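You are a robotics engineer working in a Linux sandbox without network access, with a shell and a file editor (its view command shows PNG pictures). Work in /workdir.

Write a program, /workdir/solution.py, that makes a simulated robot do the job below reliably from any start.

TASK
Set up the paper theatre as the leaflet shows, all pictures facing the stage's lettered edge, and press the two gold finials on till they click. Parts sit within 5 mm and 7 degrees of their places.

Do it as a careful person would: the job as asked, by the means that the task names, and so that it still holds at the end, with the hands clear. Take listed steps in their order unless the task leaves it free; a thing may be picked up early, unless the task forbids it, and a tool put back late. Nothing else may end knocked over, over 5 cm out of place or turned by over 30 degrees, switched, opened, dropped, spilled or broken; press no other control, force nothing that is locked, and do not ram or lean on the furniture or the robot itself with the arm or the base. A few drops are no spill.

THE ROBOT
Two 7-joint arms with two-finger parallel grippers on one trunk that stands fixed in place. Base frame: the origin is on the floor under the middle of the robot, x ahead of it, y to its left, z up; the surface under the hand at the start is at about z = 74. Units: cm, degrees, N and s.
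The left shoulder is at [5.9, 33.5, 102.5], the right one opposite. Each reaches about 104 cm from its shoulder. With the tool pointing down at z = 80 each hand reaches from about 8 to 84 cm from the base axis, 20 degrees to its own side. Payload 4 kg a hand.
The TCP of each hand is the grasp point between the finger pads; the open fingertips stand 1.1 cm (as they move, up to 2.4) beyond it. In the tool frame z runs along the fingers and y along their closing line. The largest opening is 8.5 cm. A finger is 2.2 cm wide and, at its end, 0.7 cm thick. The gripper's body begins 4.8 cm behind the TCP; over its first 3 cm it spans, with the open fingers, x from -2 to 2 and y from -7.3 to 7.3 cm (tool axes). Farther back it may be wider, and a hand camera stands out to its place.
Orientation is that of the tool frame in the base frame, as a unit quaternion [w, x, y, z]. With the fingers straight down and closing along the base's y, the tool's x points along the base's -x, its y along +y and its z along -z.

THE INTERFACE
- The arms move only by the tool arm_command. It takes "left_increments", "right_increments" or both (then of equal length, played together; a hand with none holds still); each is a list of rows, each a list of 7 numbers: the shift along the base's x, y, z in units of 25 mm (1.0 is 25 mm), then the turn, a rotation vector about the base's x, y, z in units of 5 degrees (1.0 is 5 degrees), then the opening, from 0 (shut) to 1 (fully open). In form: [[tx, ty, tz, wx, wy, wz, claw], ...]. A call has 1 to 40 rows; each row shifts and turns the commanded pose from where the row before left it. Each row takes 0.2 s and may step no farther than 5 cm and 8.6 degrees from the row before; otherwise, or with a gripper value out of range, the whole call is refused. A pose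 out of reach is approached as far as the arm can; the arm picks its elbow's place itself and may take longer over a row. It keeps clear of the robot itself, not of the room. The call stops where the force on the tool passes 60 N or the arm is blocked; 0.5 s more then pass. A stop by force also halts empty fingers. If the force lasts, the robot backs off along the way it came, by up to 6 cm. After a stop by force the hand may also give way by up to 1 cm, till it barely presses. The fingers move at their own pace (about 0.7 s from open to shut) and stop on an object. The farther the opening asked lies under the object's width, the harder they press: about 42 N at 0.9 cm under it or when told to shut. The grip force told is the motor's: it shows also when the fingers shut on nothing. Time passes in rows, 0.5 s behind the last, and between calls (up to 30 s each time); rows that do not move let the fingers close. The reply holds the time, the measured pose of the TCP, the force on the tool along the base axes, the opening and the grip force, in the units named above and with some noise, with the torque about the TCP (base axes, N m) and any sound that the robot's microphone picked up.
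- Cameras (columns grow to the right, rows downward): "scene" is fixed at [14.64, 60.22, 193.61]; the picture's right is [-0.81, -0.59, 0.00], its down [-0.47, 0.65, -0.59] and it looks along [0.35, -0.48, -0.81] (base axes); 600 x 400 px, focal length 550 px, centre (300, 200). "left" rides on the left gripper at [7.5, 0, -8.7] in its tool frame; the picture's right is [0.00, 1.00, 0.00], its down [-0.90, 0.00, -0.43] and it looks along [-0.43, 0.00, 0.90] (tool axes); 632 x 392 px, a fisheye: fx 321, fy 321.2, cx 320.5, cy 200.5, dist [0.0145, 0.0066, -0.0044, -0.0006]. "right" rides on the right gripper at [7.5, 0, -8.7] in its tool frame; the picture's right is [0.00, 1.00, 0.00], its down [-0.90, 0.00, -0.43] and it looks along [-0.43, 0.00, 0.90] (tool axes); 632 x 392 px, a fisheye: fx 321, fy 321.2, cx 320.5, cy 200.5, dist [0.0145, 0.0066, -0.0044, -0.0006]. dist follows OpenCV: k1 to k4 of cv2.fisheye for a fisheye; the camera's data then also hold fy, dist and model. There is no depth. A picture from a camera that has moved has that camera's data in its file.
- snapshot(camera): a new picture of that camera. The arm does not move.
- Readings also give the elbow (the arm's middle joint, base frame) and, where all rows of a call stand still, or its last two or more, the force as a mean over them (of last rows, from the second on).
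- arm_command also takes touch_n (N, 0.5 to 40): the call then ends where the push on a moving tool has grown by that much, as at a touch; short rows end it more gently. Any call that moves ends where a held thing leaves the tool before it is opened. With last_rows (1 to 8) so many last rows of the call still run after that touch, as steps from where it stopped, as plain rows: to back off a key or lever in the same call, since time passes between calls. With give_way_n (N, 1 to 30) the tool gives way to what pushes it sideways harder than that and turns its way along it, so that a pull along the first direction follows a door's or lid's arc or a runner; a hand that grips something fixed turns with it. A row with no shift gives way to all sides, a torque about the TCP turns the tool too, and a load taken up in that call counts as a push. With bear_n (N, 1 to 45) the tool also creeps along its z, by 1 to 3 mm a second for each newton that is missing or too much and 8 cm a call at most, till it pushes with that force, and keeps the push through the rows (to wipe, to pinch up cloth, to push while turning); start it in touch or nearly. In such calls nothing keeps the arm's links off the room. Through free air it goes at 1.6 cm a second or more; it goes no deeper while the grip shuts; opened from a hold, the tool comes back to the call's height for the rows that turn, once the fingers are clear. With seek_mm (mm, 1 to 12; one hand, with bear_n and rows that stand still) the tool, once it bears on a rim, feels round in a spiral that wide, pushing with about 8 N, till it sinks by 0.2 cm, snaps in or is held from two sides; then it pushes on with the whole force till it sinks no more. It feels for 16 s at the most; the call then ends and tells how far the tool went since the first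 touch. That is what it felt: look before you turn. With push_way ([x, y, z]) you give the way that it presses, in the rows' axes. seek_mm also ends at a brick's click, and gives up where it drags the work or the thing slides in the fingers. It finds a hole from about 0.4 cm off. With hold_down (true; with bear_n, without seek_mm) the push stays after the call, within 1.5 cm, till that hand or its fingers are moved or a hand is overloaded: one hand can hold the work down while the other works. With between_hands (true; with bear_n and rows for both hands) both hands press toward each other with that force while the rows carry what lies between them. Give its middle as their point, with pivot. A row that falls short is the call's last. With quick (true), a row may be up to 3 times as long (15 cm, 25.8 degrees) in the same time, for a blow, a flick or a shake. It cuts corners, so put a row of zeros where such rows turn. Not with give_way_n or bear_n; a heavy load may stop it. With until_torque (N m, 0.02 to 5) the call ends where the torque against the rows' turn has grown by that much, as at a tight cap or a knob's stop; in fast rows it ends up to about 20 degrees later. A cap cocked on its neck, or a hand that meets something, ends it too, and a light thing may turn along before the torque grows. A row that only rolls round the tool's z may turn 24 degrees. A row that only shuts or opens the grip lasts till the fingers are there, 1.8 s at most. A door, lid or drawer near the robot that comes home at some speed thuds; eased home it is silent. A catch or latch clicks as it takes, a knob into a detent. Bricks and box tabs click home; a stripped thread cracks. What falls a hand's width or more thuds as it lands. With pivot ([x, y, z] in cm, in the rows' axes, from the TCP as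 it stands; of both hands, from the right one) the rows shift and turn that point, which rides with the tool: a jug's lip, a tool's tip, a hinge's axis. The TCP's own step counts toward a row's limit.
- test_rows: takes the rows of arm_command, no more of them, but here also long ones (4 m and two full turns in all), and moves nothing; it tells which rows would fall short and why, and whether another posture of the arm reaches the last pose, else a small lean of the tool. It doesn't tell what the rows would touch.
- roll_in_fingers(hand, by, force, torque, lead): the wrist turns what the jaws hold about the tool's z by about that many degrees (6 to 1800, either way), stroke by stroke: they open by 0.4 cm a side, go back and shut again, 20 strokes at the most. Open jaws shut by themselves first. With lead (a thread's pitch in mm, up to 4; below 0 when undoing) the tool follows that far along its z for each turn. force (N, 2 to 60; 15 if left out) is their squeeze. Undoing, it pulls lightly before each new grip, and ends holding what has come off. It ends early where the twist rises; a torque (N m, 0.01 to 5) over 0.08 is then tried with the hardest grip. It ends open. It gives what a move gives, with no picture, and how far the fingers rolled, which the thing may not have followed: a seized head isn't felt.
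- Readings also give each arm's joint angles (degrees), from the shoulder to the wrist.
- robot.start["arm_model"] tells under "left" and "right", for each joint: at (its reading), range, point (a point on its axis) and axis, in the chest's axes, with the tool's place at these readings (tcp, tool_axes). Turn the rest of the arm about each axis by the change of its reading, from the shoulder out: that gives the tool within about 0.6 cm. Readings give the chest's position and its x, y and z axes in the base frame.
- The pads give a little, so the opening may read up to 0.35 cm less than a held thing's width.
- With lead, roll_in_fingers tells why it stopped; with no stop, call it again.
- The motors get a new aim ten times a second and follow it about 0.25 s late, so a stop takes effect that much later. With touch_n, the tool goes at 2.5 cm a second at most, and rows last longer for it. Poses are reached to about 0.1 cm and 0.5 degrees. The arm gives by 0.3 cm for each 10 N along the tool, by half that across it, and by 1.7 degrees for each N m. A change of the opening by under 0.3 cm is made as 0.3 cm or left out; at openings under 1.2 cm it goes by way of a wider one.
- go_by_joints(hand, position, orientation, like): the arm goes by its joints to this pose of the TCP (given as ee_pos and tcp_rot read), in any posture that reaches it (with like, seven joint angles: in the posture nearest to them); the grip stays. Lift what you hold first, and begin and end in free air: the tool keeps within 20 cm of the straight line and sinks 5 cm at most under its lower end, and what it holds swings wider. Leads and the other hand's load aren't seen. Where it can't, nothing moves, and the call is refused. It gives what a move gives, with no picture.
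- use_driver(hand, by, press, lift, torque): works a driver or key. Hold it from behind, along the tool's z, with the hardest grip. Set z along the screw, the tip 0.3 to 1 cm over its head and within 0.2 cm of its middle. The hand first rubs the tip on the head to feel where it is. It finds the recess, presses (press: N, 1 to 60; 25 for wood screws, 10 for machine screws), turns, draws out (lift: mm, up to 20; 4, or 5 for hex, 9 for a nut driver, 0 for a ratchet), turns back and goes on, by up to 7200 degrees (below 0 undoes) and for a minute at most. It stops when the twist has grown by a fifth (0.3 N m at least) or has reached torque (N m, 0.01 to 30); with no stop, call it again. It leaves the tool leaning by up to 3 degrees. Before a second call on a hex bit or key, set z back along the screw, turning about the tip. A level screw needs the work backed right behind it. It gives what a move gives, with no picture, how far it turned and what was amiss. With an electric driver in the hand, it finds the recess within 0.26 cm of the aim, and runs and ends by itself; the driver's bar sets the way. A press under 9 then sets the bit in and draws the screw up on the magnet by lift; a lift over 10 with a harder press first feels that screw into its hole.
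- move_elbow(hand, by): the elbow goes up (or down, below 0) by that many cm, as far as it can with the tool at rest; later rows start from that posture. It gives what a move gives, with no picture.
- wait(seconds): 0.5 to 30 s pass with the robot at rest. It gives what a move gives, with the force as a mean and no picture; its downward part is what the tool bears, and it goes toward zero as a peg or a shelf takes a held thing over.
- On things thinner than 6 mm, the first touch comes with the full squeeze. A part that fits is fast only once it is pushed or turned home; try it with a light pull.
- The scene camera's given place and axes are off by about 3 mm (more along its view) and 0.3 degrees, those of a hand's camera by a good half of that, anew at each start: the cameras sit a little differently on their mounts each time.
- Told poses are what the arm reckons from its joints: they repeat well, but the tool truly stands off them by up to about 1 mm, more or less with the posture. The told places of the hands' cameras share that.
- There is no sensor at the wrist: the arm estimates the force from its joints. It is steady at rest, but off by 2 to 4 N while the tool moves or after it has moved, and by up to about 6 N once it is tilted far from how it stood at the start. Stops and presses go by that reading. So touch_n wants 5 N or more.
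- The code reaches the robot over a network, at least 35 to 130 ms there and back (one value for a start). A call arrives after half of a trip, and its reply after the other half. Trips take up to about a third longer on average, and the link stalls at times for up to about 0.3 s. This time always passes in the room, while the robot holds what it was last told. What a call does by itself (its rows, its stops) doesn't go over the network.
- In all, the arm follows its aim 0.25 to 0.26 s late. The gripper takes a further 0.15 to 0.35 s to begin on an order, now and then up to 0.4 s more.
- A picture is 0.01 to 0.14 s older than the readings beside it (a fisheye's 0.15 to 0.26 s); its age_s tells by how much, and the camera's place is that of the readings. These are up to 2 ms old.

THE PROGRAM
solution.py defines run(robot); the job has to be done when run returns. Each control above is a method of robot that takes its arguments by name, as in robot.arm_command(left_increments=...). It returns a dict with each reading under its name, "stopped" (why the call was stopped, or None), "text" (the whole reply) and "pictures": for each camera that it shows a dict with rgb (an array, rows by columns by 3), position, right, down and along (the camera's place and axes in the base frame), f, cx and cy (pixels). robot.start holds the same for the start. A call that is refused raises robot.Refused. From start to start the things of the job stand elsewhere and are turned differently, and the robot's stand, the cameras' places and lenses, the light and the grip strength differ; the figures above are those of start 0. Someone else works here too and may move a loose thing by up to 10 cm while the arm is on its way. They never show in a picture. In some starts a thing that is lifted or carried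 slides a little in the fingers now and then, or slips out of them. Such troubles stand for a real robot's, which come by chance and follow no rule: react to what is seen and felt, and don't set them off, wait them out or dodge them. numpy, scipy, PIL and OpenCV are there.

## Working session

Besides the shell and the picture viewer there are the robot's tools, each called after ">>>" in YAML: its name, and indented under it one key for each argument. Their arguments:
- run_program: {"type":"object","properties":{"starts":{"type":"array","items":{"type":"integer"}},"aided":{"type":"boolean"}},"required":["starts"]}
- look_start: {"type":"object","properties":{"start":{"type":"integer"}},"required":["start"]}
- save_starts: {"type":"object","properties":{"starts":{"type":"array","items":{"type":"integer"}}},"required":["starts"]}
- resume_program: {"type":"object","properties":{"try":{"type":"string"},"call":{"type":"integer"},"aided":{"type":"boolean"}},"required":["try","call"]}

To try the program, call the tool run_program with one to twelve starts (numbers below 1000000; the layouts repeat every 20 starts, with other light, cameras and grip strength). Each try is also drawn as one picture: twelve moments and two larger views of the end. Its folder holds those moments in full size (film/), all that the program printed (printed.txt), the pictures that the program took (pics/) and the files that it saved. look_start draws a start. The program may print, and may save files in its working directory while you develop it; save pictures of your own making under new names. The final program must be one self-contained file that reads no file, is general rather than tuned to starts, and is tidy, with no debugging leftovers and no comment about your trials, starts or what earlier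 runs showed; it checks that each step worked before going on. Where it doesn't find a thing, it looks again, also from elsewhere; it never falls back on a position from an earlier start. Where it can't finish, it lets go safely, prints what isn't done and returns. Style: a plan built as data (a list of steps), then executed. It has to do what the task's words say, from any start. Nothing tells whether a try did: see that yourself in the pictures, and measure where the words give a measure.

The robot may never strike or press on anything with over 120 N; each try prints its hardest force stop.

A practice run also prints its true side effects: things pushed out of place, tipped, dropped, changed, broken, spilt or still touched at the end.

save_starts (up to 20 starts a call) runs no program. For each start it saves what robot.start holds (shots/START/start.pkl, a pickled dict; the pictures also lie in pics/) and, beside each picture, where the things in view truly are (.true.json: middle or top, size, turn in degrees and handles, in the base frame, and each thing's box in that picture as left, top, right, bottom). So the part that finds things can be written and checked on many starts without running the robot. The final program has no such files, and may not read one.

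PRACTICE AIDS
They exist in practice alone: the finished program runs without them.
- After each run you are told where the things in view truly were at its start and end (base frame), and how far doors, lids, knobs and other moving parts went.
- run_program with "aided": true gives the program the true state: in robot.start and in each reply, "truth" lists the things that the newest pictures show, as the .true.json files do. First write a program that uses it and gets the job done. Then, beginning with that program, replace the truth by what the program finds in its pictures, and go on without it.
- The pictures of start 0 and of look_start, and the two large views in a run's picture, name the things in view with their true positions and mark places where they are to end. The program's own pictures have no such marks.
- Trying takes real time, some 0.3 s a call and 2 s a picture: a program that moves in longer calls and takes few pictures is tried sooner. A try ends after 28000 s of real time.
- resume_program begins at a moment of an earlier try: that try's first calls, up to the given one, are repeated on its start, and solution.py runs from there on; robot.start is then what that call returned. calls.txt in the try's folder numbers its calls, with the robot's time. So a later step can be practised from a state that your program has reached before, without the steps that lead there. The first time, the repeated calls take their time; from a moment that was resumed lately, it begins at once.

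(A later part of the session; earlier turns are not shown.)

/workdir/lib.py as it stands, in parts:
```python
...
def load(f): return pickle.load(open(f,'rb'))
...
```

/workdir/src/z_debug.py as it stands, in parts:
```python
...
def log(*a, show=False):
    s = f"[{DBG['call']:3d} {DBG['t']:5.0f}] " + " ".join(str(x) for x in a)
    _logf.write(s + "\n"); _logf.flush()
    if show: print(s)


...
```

```bash
cd /workdir && python3 - <<'E'
import pickle,numpy as np
L=pickle.load(open('runs/004_start2/log.pkl','rb'))
print(type(L),len(L))
for r in L[5:40:4]:
    print(r if not isinstance(r,dict) else {k:v for k,v in r.items() if 'rot' in k or 'ee_pos' in k})
p=pickle.load(open('runs/004_start2/roll90.pkl','rb')); print({k:v for k,v in p.items() if k not in('rgb','reading')}); print({k:v for k,v in p['reading'].items() if k!='truth'})
E
```

```text
<class 'list'> 135
('left', array([60.3, -1.3, 82. ]), array([[ 1.0000000e+00, -1.2246468e-16,  0.0000000e+00],
       [-1.2246468e-16, -1.0000000e+00,  0.0000000e+00],
       [ 0.0000000e+00,  0.0000000e+00, -1.0000000e+00]]), {'stopped': None, 'time': 17.4, 'left_ee_pos': [60.35, -1.33, 81.96], 'left_tcp_rot': [0.001, 1.0, 0.0, -0.001], 'left_wrist_force': [0.9, -0.8, -0.2], 'left_mean force': [0.57, -0.45, -0.9], 'left_moment': [0.01, 0.19, -0.09], 'left_opening': 8.53, 'left_grasp_force': 0.1, 'left_joint angles': [37.4, 57.4, 13.0, 56.2, -12.0, 67.7, -25.7], 'left_elbow': [34.6, 11.9, 124.99], 'right_ee_pos': [45.03, -29.99, 104.95], 'right_tcp_rot': [0.0, -0.001, 1.0, -0.001], 'right_wrist_force': [-0.6, -0.1, -0.6], 'right_mean force': [-0.51, -0.14, -0.47], 'right_moment': [-0.07, 0.0, 0.0], 'right_opening': 8.53, 'right_grasp_force': 0.0, 'right_joint angles': [-41.4, 23.7, -66.1, 90.9, 22.0, 79.8, 153.2], 'right_elbow':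 [17.71, -44.5, 141.18], "left joints allow a turn about the tool's z of": [230.0, -170.0], 'chest position': [-0.0, -0.01, 102.46], 'chest axes': [[1.0, 0.0, 0.0], [0.0, 1.0, 0.0], [0.0, 0.0, 1.0]], 'truth': [{'name': 'theatre stage', 'centre': [62.3, -3.3, 75.5], 'size': [29.0, 20.5, 3.0], 'yaw': 13.0, 'tilt': 0, 'foot_top_z': [74.0, 77.0]}, {'name': 'sky backdrop cut-out', 'centre': [74.0, 28.2, 82.6], 'size': [21.9, 0.3, 16.3], 'yaw': -83.0, 'tilt': 0, 'foot_top_z': [74.4, 90.7]}, {'name': 'apple tree cut-out', 'centre': [70.1, -27.0, 80.7], 'size': [6.1, 0.3, 12.5], 'yaw': -91.0, 'tilt': 2, 'foot_top_z': [74.4, 87.0]}, {'name': 'cottage cut-out', 'centre': [66.8, 20.8, 79.5], 'size': [6.1, 0.3, 10.1], 'yaw': -83.0, 'tilt': 0, 'foot_top_z': [74.4, 84.5]}, {'name': 'fir tree cut-out', 'centre': [65.5, 31.7, 80.8], 'size': [5.9, 0.3, 12.7], 'yaw': -83.0, 'tilt': 0, 'foot_top_z': [74.4, 87.1]}, {'name': 'pink flower cut-out', 'centre': [61.8, -26.9, 78.9], 'size': [4.9, 0.3, 8.9], 'yaw': -91.0, 'tilt': 0, 'foot_top_z': [74.4, 83.3]}, {'name': 'sunflower cut-out', 'centre': [58.7, 29.4, 78.9], 'size': [4.9, 0.3, 8.9], 'yaw': -83.0, 'tilt': 0, 'foot_top_z': [74.4, 83.3]}, {'name': 'tulip cut-out', 'centre': [60.0, 19.0, 78.8], 'size': [4.7, 0.3, 8.7], 'yaw': -83.0, 'tilt': 0, 'foot_top_z': [74.4, 83.1]}, {'name': 'toadstool cut-out', 'centre': [52.6, 21.6, 77.2], 'size': [5.5, 0.3, 5.5], 'yaw': -83.0, 'tilt': 0, 'foot_top_z': [74.4, 79.9]}, {'name': 'snail cut-out', 'centre': [53.3, -26.8, 77.1], 'size': [5.7, 0.3, 5.4], 'yaw': -91.0, 'tilt': 0, 'foot_top_z': [74.4, 79.8]}, {'name': 'theatre post', 'centre': [71.6, -36.1, 83.9], 'size': [1.4, 1.4, 19.0], 'yaw': -91.0, 'tilt': 0, 'foot_top_z': [74.4, 93.4]}, {'name': 'theatre post', 'centre': [64.6, -36.0, 83.9], 'size': [1.4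, 1.4, 19.0], 'yaw': -91.0, 'tilt': 0, 'foot_top_z': [74.4, 93.4]}, {'name': 'theatre arch', 'centre': [61.0, -43.7, 79.1], 'size': [27.6, 2.0, 4.7], 'yaw': 179.0, 'tilt': 0, 'foot_top_z': [76.8, 81.5]}, {'name': 'gold finial', 'centre': [49.8, -37.2, 76.6], 'size': [2.2, 2.2, 2.6], 'yaw': 46.0, 'tilt': 95, 'foot_top_z': [75.3, 78.0]}, {'name': 'gold finial', 'centre': [65.1, -24.6, 76.6], 'size': [2.2, 2.2, 2.6], 'yaw': -16.0, 'tilt': 95, 'foot_top_z': [75.3, 78.0]}, {'name': 'slotted scenery board', 'centre': [63.0, 26.9, 74.8], 'size': [26.0, 30.0, 1.6], 'yaw': -83.0, 'tilt': 0, 'foot_top_z': [74.0, 75.6]}]})
('right', array([ 48.,  -2., 101.]), array([[-1.11022302e-16,  1.00000000e+00, -1.92296269e-16],
       [ 5.00000000e-01,  2.22044605e-16,  8.66025404e-01],
       [ 8.66025404e-01,  0.00000000e+00, -5.00000000e-01]]), {'stopped': None, 'time': 27.2, 'left_ee_pos': [48.01, 12.0, 102.97], 'left_tcp_rot': [0.0, -0.707, 0.707, 0.0], 'left_wrist_force': [0.0, 0.2, 0.5], 'left_moment': [-0.11, 0.16, -0.17], 'left_opening': 2.57, 'left_grasp_force': 0.0, 'left_joint angles': [19.1, 23.6, -11.1, 80.2, 4.6, 76.7, 59.6], 'left_elbow': [21.99, 27.99, 141.09], 'right_ee_pos': [47.94, -2.06, 100.91], 'right_tcp_rot': [-0.355, 0.613, 0.612, 0.351], 'right_wrist_force': [0.0, -0.1, 0.9], 'right_moment': [-0.05, 0.02, -0.04], 'right_opening': 8.53, 'right_grasp_force': 0.1, 'right_joint angles': [-32.5, 45.8, -61.9, 105.8, -33.1, 34.9, 101.7], 'right_elbow': [30.61, -49.79, 132.2], "right joints allow a turn about the tool's z of": [300.0, -160.0], 'chest position': [-0.0, -0.01, 102.46], 'chest axes': [[1.0, 0.0, 0.0], [0.0, 1.0, 0.0], [0.0, 0.0, 1.0]], 'truth': [{'name': 'theatre stage', 'centre': [62.3, -3.3, 75.5], 'size': [29.0, 20.5, 3.0], 'yaw': 13.0, 'tilt': 0, 'foot_top_z':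 [74.0, 77.0]}, {'name': 'sky backdrop cut-out', 'centre': [74.0, 28.2, 82.6], 'size': [21.9, 0.3, 16.3], 'yaw': -83.0, 'tilt': 0, 'foot_top_z': [74.4, 90.7]}, {'name': 'apple tree cut-out', 'centre': [70.1, -27.0, 80.7], 'size': [6.1, 0.3, 12.5], 'yaw': -91.0, 'tilt': 2, 'foot_top_z': [74.4, 87.0]}, {'name': 'cottage cut-out', 'centre': [66.8, 20.8, 79.5], 'size': [6.1, 0.3, 10.1], 'yaw': -83.0, 'tilt': 0, 'foot_top_z': [74.4, 84.5]}, {'name': 'fir tree cut-out', 'centre': [65.5, 31.7, 80.8], 'size': [5.9, 0.3, 12.7], 'yaw': -83.0, 'tilt': 0, 'foot_top_z': [74.4, 87.1]}, {'name': 'pink flower cut-out', 'centre': [61.8, -26.9, 78.9], 'size': [4.9, 0.3, 8.9], 'yaw': -91.0, 'tilt': 0, 'foot_top_z': [74.4, 83.3]}, {'name': 'sunflower cut-out', 'centre': [58.7, 29.4, 78.9], 'size': [4.9, 0.3, 8.9], 'yaw': -83.0, 'tilt': 0, 'foot_top_z': [74.4, 83.3]}, {'name': 'tulip cut-out', 'centre': [60.0, 19.0, 78.8], 'size': [4.7, 0.3, 8.7], 'yaw': -83.0, 'tilt': 0, 'foot_top_z': [74.4, 83.1]}, {'name': 'toadstool cut-out', 'centre': [52.6, 21.6, 77.2], 'size': [5.5, 0.3, 5.5], 'yaw': -83.0, 'tilt': 0, 'foot_top_z': [74.4, 79.9]}, {'name': 'snail cut-out', 'centre': [53.3, -26.8, 77.1], 'size': [5.7, 0.3, 5.4], 'yaw': -91.0, 'tilt': 0, 'foot_top_z': [74.4, 79.8]}, {'name': 'theatre post', 'centre': [71.6, -36.1, 83.9], 'size': [1.4, 1.4, 19.0], 'yaw': -91.0, 'tilt': 0, 'foot_top_z': [74.4, 93.4]}, {'name': 'theatre post', 'centre': [64.6, -36.0, 83.9], 'size': [1.4, 1.4, 19.0], 'yaw': -91.0, 'tilt': 0, 'foot_top_z': [74.4, 93.4]}, {'name': 'theatre arch', 'centre': [61.0, -43.7, 79.1], 'size': [27.6, 2.0, 4.7], 'yaw': 179.0, 'tilt': 0, 'foot_top_z': [76.8, 81.5]}, {'name': 'gold finial', 'centre': [49.8, -37.2, 76.6], 'size': [2.2, 2.2, 2.6], 'yaw': 46.0, 'tilt': 95, 'foot_top_z': [75.3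, 78.0]}, {'name': 'gold finial', 'centre': [65.1, -24.6, 76.6], 'size': [2.2, 2.2, 2.6], 'yaw': -16.0, 'tilt': 95, 'foot_top_z': [75.3, 78.0]}, {'name': 'slotted scenery board', 'centre': [63.0, 26.9, 74.8], 'size': [26.0, 30.0, 1.6], 'yaw': -83.0, 'tilt': 0, 'foot_top_z': [74.0, 75.6]}]})
('left', array([ 48.,  12., 103.]), array([[ 1.0000000e+00, -1.2246468e-16,  0.0000000e+00],
       [-1.2246468e-16, -1.0000000e+00,  0.0000000e+00],
       [ 0.0000000e+00,  0.0000000e+00, -1.0000000e+00]]), {'stopped': None, 'time': 37.7, 'left_ee_pos': [48.02, 12.0, 103.01], 'left_tcp_rot': [0.0, 1.0, 0.0, 0.001], 'left_wrist_force': [-1.2, -0.7, -1.1], 'left_mean force': [-0.79, -0.58, -1.09], 'left_moment': [-0.08, -0.07, 0.04], 'left_opening': 0.35, 'left_grasp_force': 0.2, 'left_joint angles': [30.8, 22.8, 6.6, 80.7, -2.6, 76.6, -24.1], 'left_elbow': [20.31, 25.11, 141.21], 'right_ee_pos': [47.95, -3.06, 100.82], 'right_tcp_rot': [-0.432, 0.558, 0.56, 0.433], 'right_wrist_force': [1.0, -0.2, 1.5], 'right_mean force': [1.03, -0.16, 1.59], 'right_moment': [-0.41, 0.24, 0.03], 'right_opening': 8.53, 'right_grasp_force': 0.0, 'right_joint angles': [-39.4, 61.5, -67.5, 109.9, -41.8, 32.0, 121.4], 'right_elbow': [33.8, -56.99, 123.08], "left joints allow a turn about the tool's z of": [250.0, -200.0], 'chest position': [-0.0, -0.01, 102.46], 'chest axes': [[1.0, 0.0, 0.0], [0.0, 1.0, 0.0], [0.0, 0.0, 1.0]], 'stops so far': 1, 'truth': [{'name': 'theatre stage', 'centre': [62.3, -3.3, 75.5], 'size': [29.0, 20.5, 3.0], 'yaw': 13.0, 'tilt': 0, 'foot_top_z': [74.0, 77.0]}, {'name': 'sky backdrop cut-out', 'centre': [74.0, 28.2, 82.6], 'size': [21.9, 0.3, 16.3], 'yaw': -83.0, 'tilt': 0, 'foot_top_z': [74.4, 90.7]}, {'name': 'apple tree cut-out', 'centre': [70.1, -27.0, 80.7], 'size': [6.1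, 0.3, 12.5], 'yaw': -91.0, 'tilt': 2, 'foot_top_z': [74.4, 87.0]}, {'name': 'cottage cut-out', 'centre': [66.8, 20.8, 79.5], 'size': [6.1, 0.3, 10.1], 'yaw': -83.0, 'tilt': 0, 'foot_top_z': [74.4, 84.5]}, {'name': 'fir tree cut-out', 'centre': [65.5, 31.7, 80.8], 'size': [5.9, 0.3, 12.7], 'yaw': -83.0, 'tilt': 0, 'foot_top_z': [74.4, 87.1]}, {'name': 'pink flower cut-out', 'centre': [61.8, -26.9, 78.9], 'size': [4.9, 0.3, 8.9], 'yaw': -91.0, 'tilt': 0, 'foot_top_z': [74.4, 83.3]}, {'name': 'sunflower cut-out', 'centre': [58.7, 29.4, 78.9], 'size': [4.9, 0.3, 8.9], 'yaw': -83.0, 'tilt': 0, 'foot_top_z': [74.4, 83.3]}, {'name': 'tulip cut-out', 'centre': [60.0, 19.0, 78.8], 'size': [4.7, 0.3, 8.7], 'yaw': -83.0, 'tilt': 0, 'foot_top_z': [74.4, 83.1]}, {'name': 'toadstool cut-out', 'centre': [52.6, 21.6, 77.2], 'size': [5.5, 0.3, 5.5], 'yaw': -83.0, 'tilt': 0, 'foot_top_z': [74.4, 79.9]}, {'name': 'snail cut-out', 'centre': [53.3, -26.8, 77.1], 'size': [5.7, 0.3, 5.4], 'yaw': -91.0, 'tilt': 0, 'foot_top_z': [74.4, 79.8]}, {'name': 'theatre post', 'centre': [71.6, -36.1, 83.9], 'size': [1.4, 1.4, 19.0], 'yaw': -91.0, 'tilt': 0, 'foot_top_z': [74.4, 93.4]}, {'name': 'theatre post', 'centre': [64.6, -36.0, 83.9], 'size': [1.4, 1.4, 19.0], 'yaw': -91.0, 'tilt': 0, 'foot_top_z': [74.4, 93.4]}, {'name': 'theatre arch', 'centre': [61.0, -43.7, 79.1], 'size': [27.6, 2.0, 4.7], 'yaw': 179.0, 'tilt': 0, 'foot_top_z': [76.8, 81.5]}, {'name': 'gold finial', 'centre': [49.8, -37.2, 76.6], 'size': [2.2, 2.2, 2.6], 'yaw': 46.0, 'tilt': 95, 'foot_top_z': [75.3, 78.0]}, {'name': 'gold finial', 'centre': [65.1, -24.6, 76.6], 'size': [2.2, 2.2, 2.6], 'yaw': -16.0, 'tilt': 95, 'foot_top_z': [75.3, 78.0]}, {'name': 'slotted scenery board', 'centre': [63.0, 26.9, 74.8], 'size': [26.0, 30.0, 1.6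], 'yaw': -83.0, 'tilt': 0, 'foot_top_z': [74.0, 75.6]}]})
('left', array([52.6, 21.6, 97. ]), array([[ 0.12186934, -0.99254615,  0.        ],
       [-0.99254615, -0.12186934,  0.        ],
       [ 0.        ,  0.        , -1.        ]]), {'stopped': None, 'time': 44.6, 'left_ee_pos': [52.58, 21.59, 96.96], 'left_tcp_rot': [0.004, 0.749, -0.662, 0.0], 'left_wrist_force': [1.7, -1.0, -0.2], 'left_moment': [0.1, 0.35, -0.02], 'left_opening': 2.35, 'left_grasp_force': 0.1, 'left_joint angles': [7.2, 27.4, -9.4, 85.5, 4.3, 67.7, 65.6], 'left_elbow': [25.21, 31.1, 139.9], 'right_ee_pos': [47.95, -1.95, 95.98], 'right_tcp_rot': [-0.432, 0.558, 0.56, 0.434], 'right_wrist_force': [-0.1, 0.1, 1.8], 'right_moment': [-0.33, 0.14, -0.11], 'right_opening': 8.53, 'right_grasp_force': 0.1, 'right_joint angles': [-37.3, 68.9, -66.3, 110.7, -40.1, 26.7, 126.1], 'right_elbow': [36.5, -57.41, 118.18], "left joints allow a turn about the tool's z of": [160.0, -300.0], 'chest position': [-0.0, -0.01, 102.46], 'chest axes': [[1.0, 0.0, 0.0], [0.0, 1.0, 0.0], [0.0, 0.0, 1.0]], 'stops so far': 2, 'truth': [{'name': 'theatre stage', 'centre': [62.3, -3.3, 75.5], 'size': [29.0, 20.5, 3.0], 'yaw': 13.0, 'tilt': 0, 'foot_top_z': [74.0, 77.0]}, {'name': 'sky backdrop cut-out', 'centre': [74.0, 28.2, 82.6], 'size': [21.9, 0.3, 16.3], 'yaw': -83.0, 'tilt': 0, 'foot_top_z': [74.4, 90.7]}, {'name': 'apple tree cut-out', 'centre': [70.1, -27.0, 80.7], 'size': [6.1, 0.3, 12.5], 'yaw': -91.0, 'tilt': 2, 'foot_top_z': [74.4, 87.0]}, {'name': 'cottage cut-out', 'centre': [66.8, 20.8, 79.5], 'size': [6.1, 0.3, 10.1], 'yaw': -83.0, 'tilt': 0, 'foot_top_z': [74.4, 84.5]}, {'name': 'fir tree cut-out', 'centre': [65.5, 31.7, 80.8], 'size': [5.9, 0.3, 12.7], 'yaw': -83.0, 'tilt': 0, 'foot_top_z': [74.4, 87.1]},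 {'name': 'pink flower cut-out', 'centre': [61.8, -26.9, 78.9], 'size': [4.9, 0.3, 8.9], 'yaw': -91.0, 'tilt': 0, 'foot_top_z': [74.4, 83.3]}, {'name': 'sunflower cut-out', 'centre': [58.7, 29.4, 78.9], 'size': [4.9, 0.3, 8.9], 'yaw': -83.0, 'tilt': 0, 'foot_top_z': [74.4, 83.3]}, {'name': 'tulip cut-out', 'centre': [60.0, 19.0, 78.8], 'size': [4.7, 0.3, 8.7], 'yaw': -83.0, 'tilt': 0, 'foot_top_z': [74.4, 83.1]}, {'name': 'toadstool cut-out', 'centre': [52.6, 21.6, 77.2], 'size': [5.5, 0.3, 5.5], 'yaw': -83.0, 'tilt': 0, 'foot_top_z': [74.4, 79.9]}, {'name': 'snail cut-out', 'centre': [53.3, -26.8, 77.1], 'size': [5.7, 0.3, 5.4], 'yaw': -91.0, 'tilt': 0, 'foot_top_z': [74.4, 79.8]}, {'name': 'theatre post', 'centre': [71.6, -36.1, 83.9], 'size': [1.4, 1.4, 19.0], 'yaw': -91.0, 'tilt': 0, 'foot_top_z': [74.4, 93.4]}, {'name': 'theatre post', 'centre': [64.6, -36.0, 83.9], 'size': [1.4, 1.4, 19.0], 'yaw': -91.0, 'tilt': 0, 'foot_top_z': [74.4, 93.4]}, {'name': 'theatre arch', 'centre': [61.0, -43.7, 79.1], 'size': [27.6, 2.0, 4.7], 'yaw': 179.0, 'tilt': 0, 'foot_top_z': [76.8, 81.5]}, {'name': 'gold finial', 'centre': [49.8, -37.2, 76.6], 'size': [2.2, 2.2, 2.6], 'yaw': 46.0, 'tilt': 95, 'foot_top_z': [75.3, 78.0]}, {'name': 'gold finial', 'centre': [65.1, -24.6, 76.6], 'size': [2.2, 2.2, 2.6], 'yaw': -16.0, 'tilt': 95, 'foot_top_z': [75.3, 78.0]}, {'name': 'slotted scenery board', 'centre': [63.0, 26.9, 74.8], 'size': [26.0, 30.0, 1.6], 'yaw': -83.0, 'tilt': 0, 'foot_top_z': [74.0, 75.6]}]})
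('left', array([ 52.6,  21.6, 103. ]), array([[ 0.12186934, -0.99254615,  0.        ],
       [-0.99254615, -0.12186934,  0.        ],
       [ 0.        ,  0.        , -1.        ]]), {'stopped': None, 'time': 50.6, 'left_ee_pos': [52.59, 21.57, 102.97], 'left_tcp_rot': [0.003, 0.749, -0.662, 0.0], 'left_wrist_force': [0.4, -0.3, -1.5], 'left_moment': [-0.07, 0.0, -0.15], 'left_opening': 0.27, 'left_grasp_force': 19.2, 'left_joint angles': [7.4, 24.9, -9.5, 78.0, 3.8, 77.6, 66.0], 'left_elbow': [23.5, 31.29, 140.73], 'right_ee_pos': [47.95, -1.94, 95.98], 'right_tcp_rot': [-0.432, 0.558, 0.56, 0.433], 'right_wrist_force': [1.6, -0.6, 0.1], 'right_moment': [-0.12, 0.33, 0.22], 'right_opening': 8.53, 'right_grasp_force': 0.1, 'right_joint angles': [-37.3, 68.9, -66.3, 110.7, -40.1, 26.7, 126.0], 'right_elbow': [36.5, -57.41, 118.18], "left joints allow a turn about the tool's z of": [160.0, -290.0], 'chest position': [0.01, -0.01, 102.46], 'chest axes': [[1.0, 0.0, -0.0001], [0.0, 1.0, 0.0], [0.0001, 0.0, 1.0]], 'stops so far': 2, 'truth': [{'name': 'theatre stage', 'centre': [62.3, -3.3, 75.5], 'size': [29.0, 20.5, 3.0], 'yaw': 13.0, 'tilt': 0, 'foot_top_z': [74.0, 77.0]}, {'name': 'sky backdrop cut-out', 'centre': [74.0, 28.2, 82.6], 'size': [21.9, 0.3, 16.3], 'yaw': -83.0, 'tilt': 0, 'foot_top_z': [74.4, 90.7]}, {'name': 'apple tree cut-out', 'centre': [70.1, -27.0, 80.7], 'size': [6.1, 0.3, 12.5], 'yaw': -91.0, 'tilt': 2, 'foot_top_z': [74.4, 87.0]}, {'name': 'cottage cut-out', 'centre': [66.8, 20.8, 79.5], 'size': [6.1, 0.3, 10.1], 'yaw': -83.0, 'tilt': 0, 'foot_top_z': [74.4, 84.5]}, {'name': 'fir tree cut-out', 'centre': [65.5, 31.7, 80.8], 'size': [5.9, 0.3, 12.7], 'yaw': -83.0, 'tilt': 0, 'foot_top_z': [74.4, 87.1]}, {'name': 'pink flower cut-out', 'centre': [61.8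, -26.9, 78.9], 'size': [4.9, 0.3, 8.9], 'yaw': -91.0, 'tilt': 0, 'foot_top_z': [74.4, 83.3]}, {'name': 'sunflower cut-out', 'centre': [58.7, 29.4, 78.9], 'size': [4.9, 0.3, 8.9], 'yaw': -83.0, 'tilt': 0, 'foot_top_z': [74.4, 83.3]}, {'name': 'tulip cut-out', 'centre': [60.0, 19.0, 78.8], 'size': [4.7, 0.3, 8.7], 'yaw': -83.0, 'tilt': 0, 'foot_top_z': [74.4, 83.1]}, {'name': 'toadstool cut-out', 'centre': [52.6, 21.6, 100.1], 'size': [5.5, 0.3, 5.5], 'yaw': -83.0, 'tilt': 0, 'foot_top_z': [97.3, 102.8]}, {'name': 'snail cut-out', 'centre': [53.3, -26.8, 77.1], 'size': [5.7, 0.3, 5.4], 'yaw': -91.0, 'tilt': 0, 'foot_top_z': [74.4, 79.8]}, {'name': 'theatre post', 'centre': [71.6, -36.1, 83.9], 'size': [1.4, 1.4, 19.0], 'yaw': -91.0, 'tilt': 0, 'foot_top_z': [74.4, 93.4]}, {'name': 'theatre post', 'centre': [64.6, -36.0, 83.9], 'size': [1.4, 1.4, 19.0], 'yaw': -91.0, 'tilt': 0, 'foot_top_z': [74.4, 93.4]}, {'name': 'theatre arch', 'centre': [61.0, -43.7, 79.1], 'size': [27.6, 2.0, 4.7], 'yaw': 179.0, 'tilt': 0, 'foot_top_z': [76.8, 81.5]}, {'name': 'gold finial', 'centre': [49.8, -37.2, 76.6], 'size': [2.2, 2.2, 2.6], 'yaw': 46.0, 'tilt': 95, 'foot_top_z': [75.3, 78.0]}, {'name': 'gold finial', 'centre': [65.1, -24.6, 76.6], 'size': [2.2, 2.2, 2.6], 'yaw': -16.0, 'tilt': 95, 'foot_top_z': [75.3, 78.0]}, {'name': 'slotted scenery board', 'centre': [63.0, 26.9, 74.8], 'size': [26.0, 30.0, 1.6], 'yaw': -83.0, 'tilt': 0, 'foot_top_z': [74.0, 75.6]}]})
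< truncated lines 17-20 >
...([[ 0.12186934, -0.99254615,  0.        ],
       [-0.99254615, -0.12186934,  0.        ],
       [ 0.        ,  0.        , -1.        ]]), {'stopped': None, 'time': 65.3, 'left_ee_pos': [59.96, 19.01, 83.25], 'left_tcp_rot': [0.001, 0.748, -0.663, 0.001], 'left_wrist_force': [0.5, -0.8, -0.8], 'left_moment': [-0.07, 0.15, -0.17], 'left_opening': 2.4, 'left_grasp_force': 0.1, 'left_joint angles': [9.3, 45.8, -9.2, 79.1, 7.9, 55.6, 62.9], 'left_elbow': [35.79, 28.7, 131.9], 'right_ee_pos': [47.95, -1.94, 95.98], 'right_tcp_rot': [-0.432, 0.558, 0.56, 0.434], 'right_wrist_force': [0.6, -0.8, 0.8], 'right_moment': [-0.28, 0.36, 0.05], 'right_opening': 8.53, 'right_grasp_force': 0.0, 'right_joint angles': [-37.3, 68.9, -66.3, 110.7, -40.1, 26.7, 126.0], 'right_elbow': [36.5, -57.41, 118.18], "left joints allow a turn about the tool's z of": [140.0, -280.0], 'chest position': [-0.0, -0.01, 102.46], 'chest axes': [[1.0, 0.0, 0.0], [0.0, 1.0, 0.0], [0.0, 0.0, 1.0]], 'stops so far': 2, 'truth': [{'name': 'theatre stage', 'centre': [62.3, -3.3, 75.5], 'size': [29.0, 20.5, 3.0], 'yaw': 13.0, 'tilt': 0, 'foot_top_z': [74.0, 77.0]}, {'name': 'sky backdrop cut-out', 'centre': [74.0, 28.2, 82.6], 'size': [21.9, 0.3, 16.3], 'yaw': -83.0, 'tilt': 0, 'foot_top_z': [74.4, 90.7]}, {'name': 'apple tree cut-out', 'centre': [70.1, -27.0, 80.7], 'size': [6.1, 0.3, 12.5], 'yaw': -91.0, 'tilt': 2, 'foot_top_z': [74.4, 87.0]}, {'name': 'cottage cut-out', 'centre': [66.8, 20.8, 79.5], 'size': [6.1, 0.3, 10.1], 'yaw': -83.0, 'tilt': 0, 'foot_top_z': [74.4, 84.5]}, {'name': 'fir tree cut-out', 'centre': [65.5, 31.7, 80.8], 'size': [5.9, 0.3, 12.7], 'yaw': -83.0, 'tilt': 0, 'foot_top_z': [74.4, 87.1]}, {'name': 'pink flower cut-out', 'centre': [61.8, -26.9, 78.9], 'size':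 [4.9, 0.3, 8.9], 'yaw': -91.0, 'tilt': 0, 'foot_top_z': [74.4, 83.3]}, {'name': 'sunflower cut-out', 'centre': [58.7, 29.4, 78.9], 'size': [4.9, 0.3, 8.9], 'yaw': -83.0, 'tilt': 0, 'foot_top_z': [74.4, 83.3]}, {'name': 'tulip cut-out', 'centre': [60.0, 19.0, 78.8], 'size': [4.7, 0.3, 8.7], 'yaw': -83.0, 'tilt': 0, 'foot_top_z': [74.4, 83.1]}, {'name': 'toadstool cut-out', 'centre': [52.6, 21.6, 77.2], 'size': [5.5, 0.3, 5.5], 'yaw': -83.0, 'tilt': 0, 'foot_top_z': [74.4, 79.9]}, {'name': 'snail cut-out', 'centre': [53.3, -26.8, 77.1], 'size': [5.7, 0.3, 5.4], 'yaw': -91.0, 'tilt': 0, 'foot_top_z': [74.4, 79.8]}, {'name': 'theatre post', 'centre': [71.6, -36.1, 83.9], 'size': [1.4, 1.4, 19.0], 'yaw': -91.0, 'tilt': 0, 'foot_top_z': [74.4, 93.4]}, {'name': 'theatre post', 'centre': [64.6, -36.0, 83.9], 'size': [1.4, 1.4, 19.0], 'yaw': -91.0, 'tilt': 0, 'foot_top_z': [74.4, 93.4]}, {'name': 'theatre arch', 'centre': [61.0, -43.7, 79.1], 'size': [27.6, 2.0, 4.7], 'yaw': 179.0, 'tilt': 0, 'foot_top_z': [76.8, 81.5]}, {'name': 'gold finial', 'centre': [49.8, -37.2, 76.6], 'size': [2.2, 2.2, 2.6], 'yaw': 46.0, 'tilt': 95, 'foot_top_z': [75.3, 78.0]}, {'name': 'gold finial', 'centre': [65.1, -24.6, 76.6], 'size': [2.2, 2.2, 2.6], 'yaw': -16.0, 'tilt': 95, 'foot_top_z': [75.3, 78.0]}, {'name': 'slotted scenery board', 'centre': [63.0, 26.9, 74.8], 'size': [26.0, 30.0, 1.6], 'yaw': -83.0, 'tilt': 0, 'foot_top_z': [74.0, 75.6]}]})
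('left', array([ 48.,   9., 103.]), array([[ 1.0000000e+00, -1.2246468e-16,  0.0000000e+00],
       [-1.2246468e-16, -1.0000000e+00,  0.0000000e+00],
       [ 0.0000000e+00,  0.0000000e+00, -1.0000000e+00]]), {'stopped': None, 'time': 72.8, 'left_ee_pos': [47.95, 8.99, 102.95], 'left_tcp_rot': [0.0, 1.0, -0.001, 0.001], 'left_wrist_force': [0.6, 0.2, -1.0], 'left_mean force': [0.21, -0.08, -1.05], 'left_moment': [-0.13, 0.18, -0.1], 'left_opening': 0.27, 'left_grasp_force': 19.6, 'left_joint angles': [33.6, 24.6, 6.3, 78.0, -2.7, 77.5, -27.3], 'left_elbow': [20.99, 23.69, 140.69], 'right_ee_pos': [47.94, -1.94, 95.98], 'right_tcp_rot': [-0.432, 0.558, 0.56, 0.433], 'right_wrist_force': [0.9, -1.0, 0.6], 'right_mean force': [0.95, -0.96, 0.53], 'right_moment': [-0.22, 0.34, 0.07], 'right_opening': 8.53, 'right_grasp_force': 0.0, 'right_joint angles': [-37.3, 68.9, -66.3, 110.7, -40.1, 26.7, 126.0], 'right_elbow': [36.5, -57.41, 118.18], "left joints allow a turn about the tool's z of": [250.0, -190.0], 'chest position': [-0.0, -0.01, 102.46], 'chest axes': [[1.0, 0.0, 0.0], [0.0, 1.0, 0.0], [0.0, 0.0, 1.0]], 'stops so far': 2, 'truth': [{'name': 'theatre stage', 'centre': [62.3, -3.3, 75.5], 'size': [29.0, 20.5, 3.0], 'yaw': 13.0, 'tilt': 0, 'foot_top_z': [74.0, 77.0]}, {'name': 'sky backdrop cut-out', 'centre': [74.0, 28.2, 82.6], 'size': [21.9, 0.3, 16.3], 'yaw': -83.0, 'tilt': 0, 'foot_top_z': [74.4, 90.7]}, {'name': 'apple tree cut-out', 'centre': [70.1, -27.0, 80.7], 'size': [6.1, 0.3, 12.5], 'yaw': -91.0, 'tilt': 2, 'foot_top_z': [74.4, 87.0]}, {'name': 'cottage cut-out', 'centre': [66.8, 20.8, 79.5], 'size': [6.1, 0.3, 10.1], 'yaw': -83.0, 'tilt': 0, 'foot_top_z': [74.4, 84.5]}, {'name': 'fir tree cut-out', 'centre': [65.5, 31.7, 80.8], 'size': [5.9, 0.3, 12.7], 'yaw':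 -83.0, 'tilt': 0, 'foot_top_z': [74.4, 87.1]}, {'name': 'pink flower cut-out', 'centre': [61.8, -26.9, 78.9], 'size': [4.9, 0.3, 8.9], 'yaw': -91.0, 'tilt': 0, 'foot_top_z': [74.4, 83.3]}, {'name': 'sunflower cut-out', 'centre': [58.7, 29.4, 78.9], 'size': [4.9, 0.3, 8.9], 'yaw': -83.0, 'tilt': 0, 'foot_top_z': [74.4, 83.3]}, {'name': 'tulip cut-out', 'centre': [48.0, 9.0, 98.5], 'size': [4.7, 0.3, 8.7], 'yaw': 0.0, 'tilt': 0, 'foot_top_z': [94.1, 102.8]}, {'name': 'toadstool cut-out', 'centre': [52.6, 21.6, 77.2], 'size': [5.5, 0.3, 5.5], 'yaw': -83.0, 'tilt': 0, 'foot_top_z': [74.4, 79.9]}, {'name': 'snail cut-out', 'centre': [53.3, -26.8, 77.1], 'size': [5.7, 0.3, 5.4], 'yaw': -91.0, 'tilt': 0, 'foot_top_z': [74.4, 79.8]}, {'name': 'theatre post', 'centre': [71.6, -36.1, 83.9], 'size': [1.4, 1.4, 19.0], 'yaw': -91.0, 'tilt': 0, 'foot_top_z': [74.4, 93.4]}, {'name': 'theatre post', 'centre': [64.6, -36.0, 83.9], 'size': [1.4, 1.4, 19.0], 'yaw': -91.0, 'tilt': 0, 'foot_top_z': [74.4, 93.4]}, {'name': 'theatre arch', 'centre': [61.0, -43.7, 79.1], 'size': [27.6, 2.0, 4.7], 'yaw': 179.0, 'tilt': 0, 'foot_top_z': [76.8, 81.5]}, {'name': 'gold finial', 'centre': [49.8, -37.2, 76.6], 'size': [2.2, 2.2, 2.6], 'yaw': 46.0, 'tilt': 95, 'foot_top_z': [75.3, 78.0]}, {'name': 'gold finial', 'centre': [65.1, -24.6, 76.6], 'size': [2.2, 2.2, 2.6], 'yaw': -16.0, 'tilt': 95, 'foot_top_z': [75.3, 78.0]}, {'name': 'slotted scenery board', 'centre': [63.0, 26.9, 74.8], 'size': [26.0, 30.0, 1.6], 'yaw': -83.0, 'tilt': 0, 'foot_top_z': [74.0, 75.6]}]})
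('left', array([59.97, 19.06, 83.71]), array([[ 0.12284975, -0.99242528,  0.        ],
       [-0.99242528, -0.12284975, -0.        ],
       [ 0.        ,  0.        , -1.        ]]), {'stopped': None, 'time': 80.4, 'left_ee_pos': [59.97, 19.06, 83.71], 'left_tcp_rot': [0.0, 0.749, -0.662, 0.0], 'left_wrist_force': [0.5, -0.8, -1.3], 'left_mean force': [0.37, -0.71, -1.07], 'left_moment': [0.13, 0.16, 0.13], 'left_opening': 1.67, 'left_grasp_force': 0.0, 'left_joint angles': [10.0, 45.4, -8.0, 78.9, 6.9, 56.2, 63.4], 'left_elbow': [35.52, 28.4, 132.09], 'right_ee_pos': [47.95, -1.94, 95.98], 'right_tcp_rot': [-0.432, 0.558, 0.56, 0.434], 'right_wrist_force': [0.6, -0.9, 1.0], 'right_mean force': [0.62, -0.96, 0.95], 'right_moment': [-0.24, 0.36, 0.0], 'right_opening': 8.53, 'right_grasp_force': 0.0, 'right_joint angles': [-37.3, 68.9, -66.3, 110.7, -40.1, 26.7, 126.0], 'right_elbow': [36.5, -57.41, 118.18], "left joints allow a turn about the tool's z of": [140.0, -280.0], 'chest position': [-0.0, -0.01, 102.46], 'chest axes': [[1.0, 0.0, 0.0], [0.0, 1.0, 0.0], [0.0, 0.0, 1.0]], 'stops so far': 2, 'truth': [{'name': 'theatre stage', 'centre': [62.3, -3.3, 75.5], 'size': [29.0, 20.5, 3.0], 'yaw': 13.0, 'tilt': 0, 'foot_top_z': [74.0, 77.0]}, {'name': 'sky backdrop cut-out', 'centre': [74.0, 28.2, 82.6], 'size': [21.9, 0.3, 16.3], 'yaw': -83.0, 'tilt': 0, 'foot_top_z': [74.4, 90.7]}, {'name': 'apple tree cut-out', 'centre': [70.1, -27.0, 80.7], 'size': [6.1, 0.3, 12.5], 'yaw': -91.0, 'tilt': 2, 'foot_top_z': [74.4, 87.0]}, {'name': 'cottage cut-out', 'centre': [66.8, 20.8, 79.5], 'size': [6.1, 0.3, 10.1], 'yaw': -83.0, 'tilt': 0, 'foot_top_z': [74.4, 84.5]}, {'name': 'fir tree cut-out', 'centre': [65.5, 31.7, 80.8], 'size': [5.9, 0.3, 12.7], 'yaw': -83.0, 'tilt': 0, 'foot_top_z':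 [74.4, 87.1]}, {'name': 'pink flower cut-out', 'centre': [61.8, -26.9, 78.9], 'size': [4.9, 0.3, 8.9], 'yaw': -91.0, 'tilt': 0, 'foot_top_z': [74.4, 83.3]}, {'name': 'sunflower cut-out', 'centre': [58.7, 29.4, 78.9], 'size': [4.9, 0.3, 8.9], 'yaw': -83.0, 'tilt': 0, 'foot_top_z': [74.4, 83.3]}, {'name': 'tulip cut-out', 'centre': [60.0, 19.0, 78.8], 'size': [4.7, 0.3, 8.7], 'yaw': -83.0, 'tilt': 1, 'foot_top_z': [74.4, 83.1]}, {'name': 'toadstool cut-out', 'centre': [52.6, 21.6, 77.2], 'size': [5.5, 0.3, 5.5], 'yaw': -83.0, 'tilt': 0, 'foot_top_z': [74.4, 79.9]}, {'name': 'snail cut-out', 'centre': [53.3, -26.8, 77.1], 'size': [5.7, 0.3, 5.4], 'yaw': -91.0, 'tilt': 0, 'foot_top_z': [74.4, 79.8]}, {'name': 'theatre post', 'centre': [71.6, -36.1, 83.9], 'size': [1.4, 1.4, 19.0], 'yaw': -91.0, 'tilt': 0, 'foot_top_z': [74.4, 93.4]}, {'name': 'theatre post', 'centre': [64.6, -36.0, 83.9], 'size': [1.4, 1.4, 19.0], 'yaw': -91.0, 'tilt': 0, 'foot_top_z': [74.4, 93.4]}, {'name': 'theatre arch', 'centre': [61.0, -43.7, 79.1], 'size': [27.6, 2.0, 4.7], 'yaw': 179.0, 'tilt': 0, 'foot_top_z': [76.8, 81.5]}, {'name': 'gold finial', 'centre': [49.8, -37.2, 76.6], 'size': [2.2, 2.2, 2.6], 'yaw': 46.0, 'tilt': 95, 'foot_top_z': [75.3, 78.0]}, {'name': 'gold finial', 'centre': [65.1, -24.6, 76.6], 'size': [2.2, 2.2, 2.6], 'yaw': -16.0, 'tilt': 95, 'foot_top_z': [75.3, 78.0]}, {'name': 'slotted scenery board', 'centre': [63.0, 26.9, 74.8], 'size': [26.0, 30.0, 1.6], 'yaw': -83.0, 'tilt': 0, 'foot_top_z': [74.0, 75.6]}]})
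{'position': array([60.41, -8.86, 98.74]), 'right': array([-1.e+00,  4.e-04, -6.e-04]), 'down': array([1.000e-04, 9.009e-01, 4.340e-01]), 'along': array([ 7.000e-04,  4.340e-01, -9.009e-01]), 'f': 321.0, 'cx': 320.5, 'cy': 200.5, 'fy': 321.2, 'dist': array([ 0.0145,  0.0066, -0.0044, -0.0006]), 'model': 'fisheye', 'age_s': 0.196, 'reply': {'stopped': None, 'text': 'taken', 'taken': '', 'truth': [{'name': 'theatre stage', 'centre': [62.3, -3.3, 75.5], 'size': [29.0, 20.5, 3.0], 'yaw': 13.0, 'tilt': 0, 'foot_top_z': [74.0, 77.0]}, {'name': 'sky backdrop cut-out', 'centre': [74.0, 28.2, 82.6], 'size': [21.9, 0.3, 16.3], 'yaw': -83.0, 'tilt': 0, 'foot_top_z': [74.4, 90.7]}, {'name': 'apple tree cut-out', 'centre': [70.1, -27.0, 80.7], 'size': [6.1, 0.3, 12.5], 'yaw': -91.0, 'tilt': 2, 'foot_top_z': [74.4, 87.0]}, {'name': 'cottage cut-out', 'centre': [66.8, 20.8, 79.5], 'size': [6.1, 0.3, 10.1], 'yaw': -83.0, 'tilt': 0, 'foot_top_z': [74.4, 84.5]}, {'name': 'fir tree cut-out', 'centre': [65.5, 31.7, 80.8], 'size': [5.9, 0.3, 12.7], 'yaw': -83.0, 'tilt': 0, 'foot_top_z': [74.4, 87.1]}, {'name': 'pink flower cut-out', 'centre': [61.8, -26.9, 78.9], 'size': [4.9, 0.3, 8.9], 'yaw': -91.0, 'tilt': 0, 'foot_top_z': [74.4, 83.3]}, {'name': 'sunflower cut-out', 'centre': [58.7, 29.4, 78.9], 'size': [4.9, 0.3, 8.9], 'yaw': -83.0, 'tilt': 0, 'foot_top_z': [74.4, 83.3]}, {'name': 'tulip cut-out', 'centre': [60.0, 19.0, 78.8], 'size': [4.7, 0.3, 8.7], 'yaw': -83.0, 'tilt': 0, 'foot_top_z': [74.4, 83.1]}, {'name': 'toadstool cut-out', 'centre': [52.6, 21.6, 77.2], 'size': [5.5, 0.3, 5.5], 'yaw': -83.0, 'tilt': 0, 'foot_top_z': [74.4, 79.9]}, {'name': 'snail cut-out', 'centre': [53.3, -26.8, 77.1], 'size': [5.7, 0.3, 5.4], 'yaw': -91.0, 'tilt': 0, 'foot_top_z': [74.4, 79.8]}, {'name': 'theatre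 post', 'centre': [71.6, -36.1, 83.9], 'size': [1.4, 1.4, 19.0], 'yaw': -91.0, 'tilt': 0, 'foot_top_z': [74.4, 93.4]}, {'name': 'theatre post', 'centre': [64.6, -36.0, 83.9], 'size': [1.4, 1.4, 19.0], 'yaw': -91.0, 'tilt': 0, 'foot_top_z': [74.4, 93.4]}, {'name': 'theatre arch', 'centre': [61.0, -43.7, 79.1], 'size': [27.6, 2.0, 4.7], 'yaw': 179.0, 'tilt': 0, 'foot_top_z': [76.8, 81.5]}, {'name': 'gold finial', 'centre': [49.8, -37.2, 76.6], 'size': [2.2, 2.2, 2.6], 'yaw': 46.0, 'tilt': 95, 'foot_top_z': [75.3, 78.0]}, {'name': 'gold finial', 'centre': [65.1, -24.6, 76.6], 'size': [2.2, 2.2, 2.6], 'yaw': -16.0, 'tilt': 95, 'foot_top_z': [75.3, 78.0]}, {'name': 'slotted scenery board', 'centre': [63.0, 26.9, 74.8], 'size': [26.0, 30.0, 1.6], 'yaw': -83.0, 'tilt': 0, 'foot_top_z': [74.0, 75.6]}]}}
{'stopped': None, 'time': 7.2, 'left_ee_pos': [60.33, -1.31, 90.01], 'left_tcp_rot': [0.001, -0.707, 0.707, 0.001], 'left_wrist_force': [0.2, -0.4, -0.9], 'left_mean force': [0.08, -0.46, -0.52], 'left_moment': [0.05, 0.01, -0.09], 'left_opening': 8.53, 'left_grasp_force': 0.1, 'left_joint angles': [30.6, 53.2, -4.3, 49.3, 3.7, 77.7, 56.0], 'left_elbow': [35.3, 16.3, 127.71], 'right_ee_pos': [45.04, -29.99, 104.95], 'right_tcp_rot': [0.0, -0.001, 1.0, -0.001], 'right_wrist_force': [-0.5, -0.4, -0.1], 'right_mean force': [-0.51, -0.4, -0.03], 'right_moment': [-0.01, 0.01, -0.01], 'right_opening': 8.53, 'right_grasp_force': 0.0, 'right_joint angles': [-41.4, 23.7, -66.1, 90.9, 22.0, 79.8, 153.2], 'right_elbow': [17.71, -44.5, 141.18], "left joints allow a turn about the tool's z of": [130.0, -250.0], 'chest position': [-0.0, -0.01, 102.46], 'chest axes': [[1.0, 0.0, 0.0], [0.0, 1.0, 0.0], [0.0, 0.0, 1.0]]}
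```

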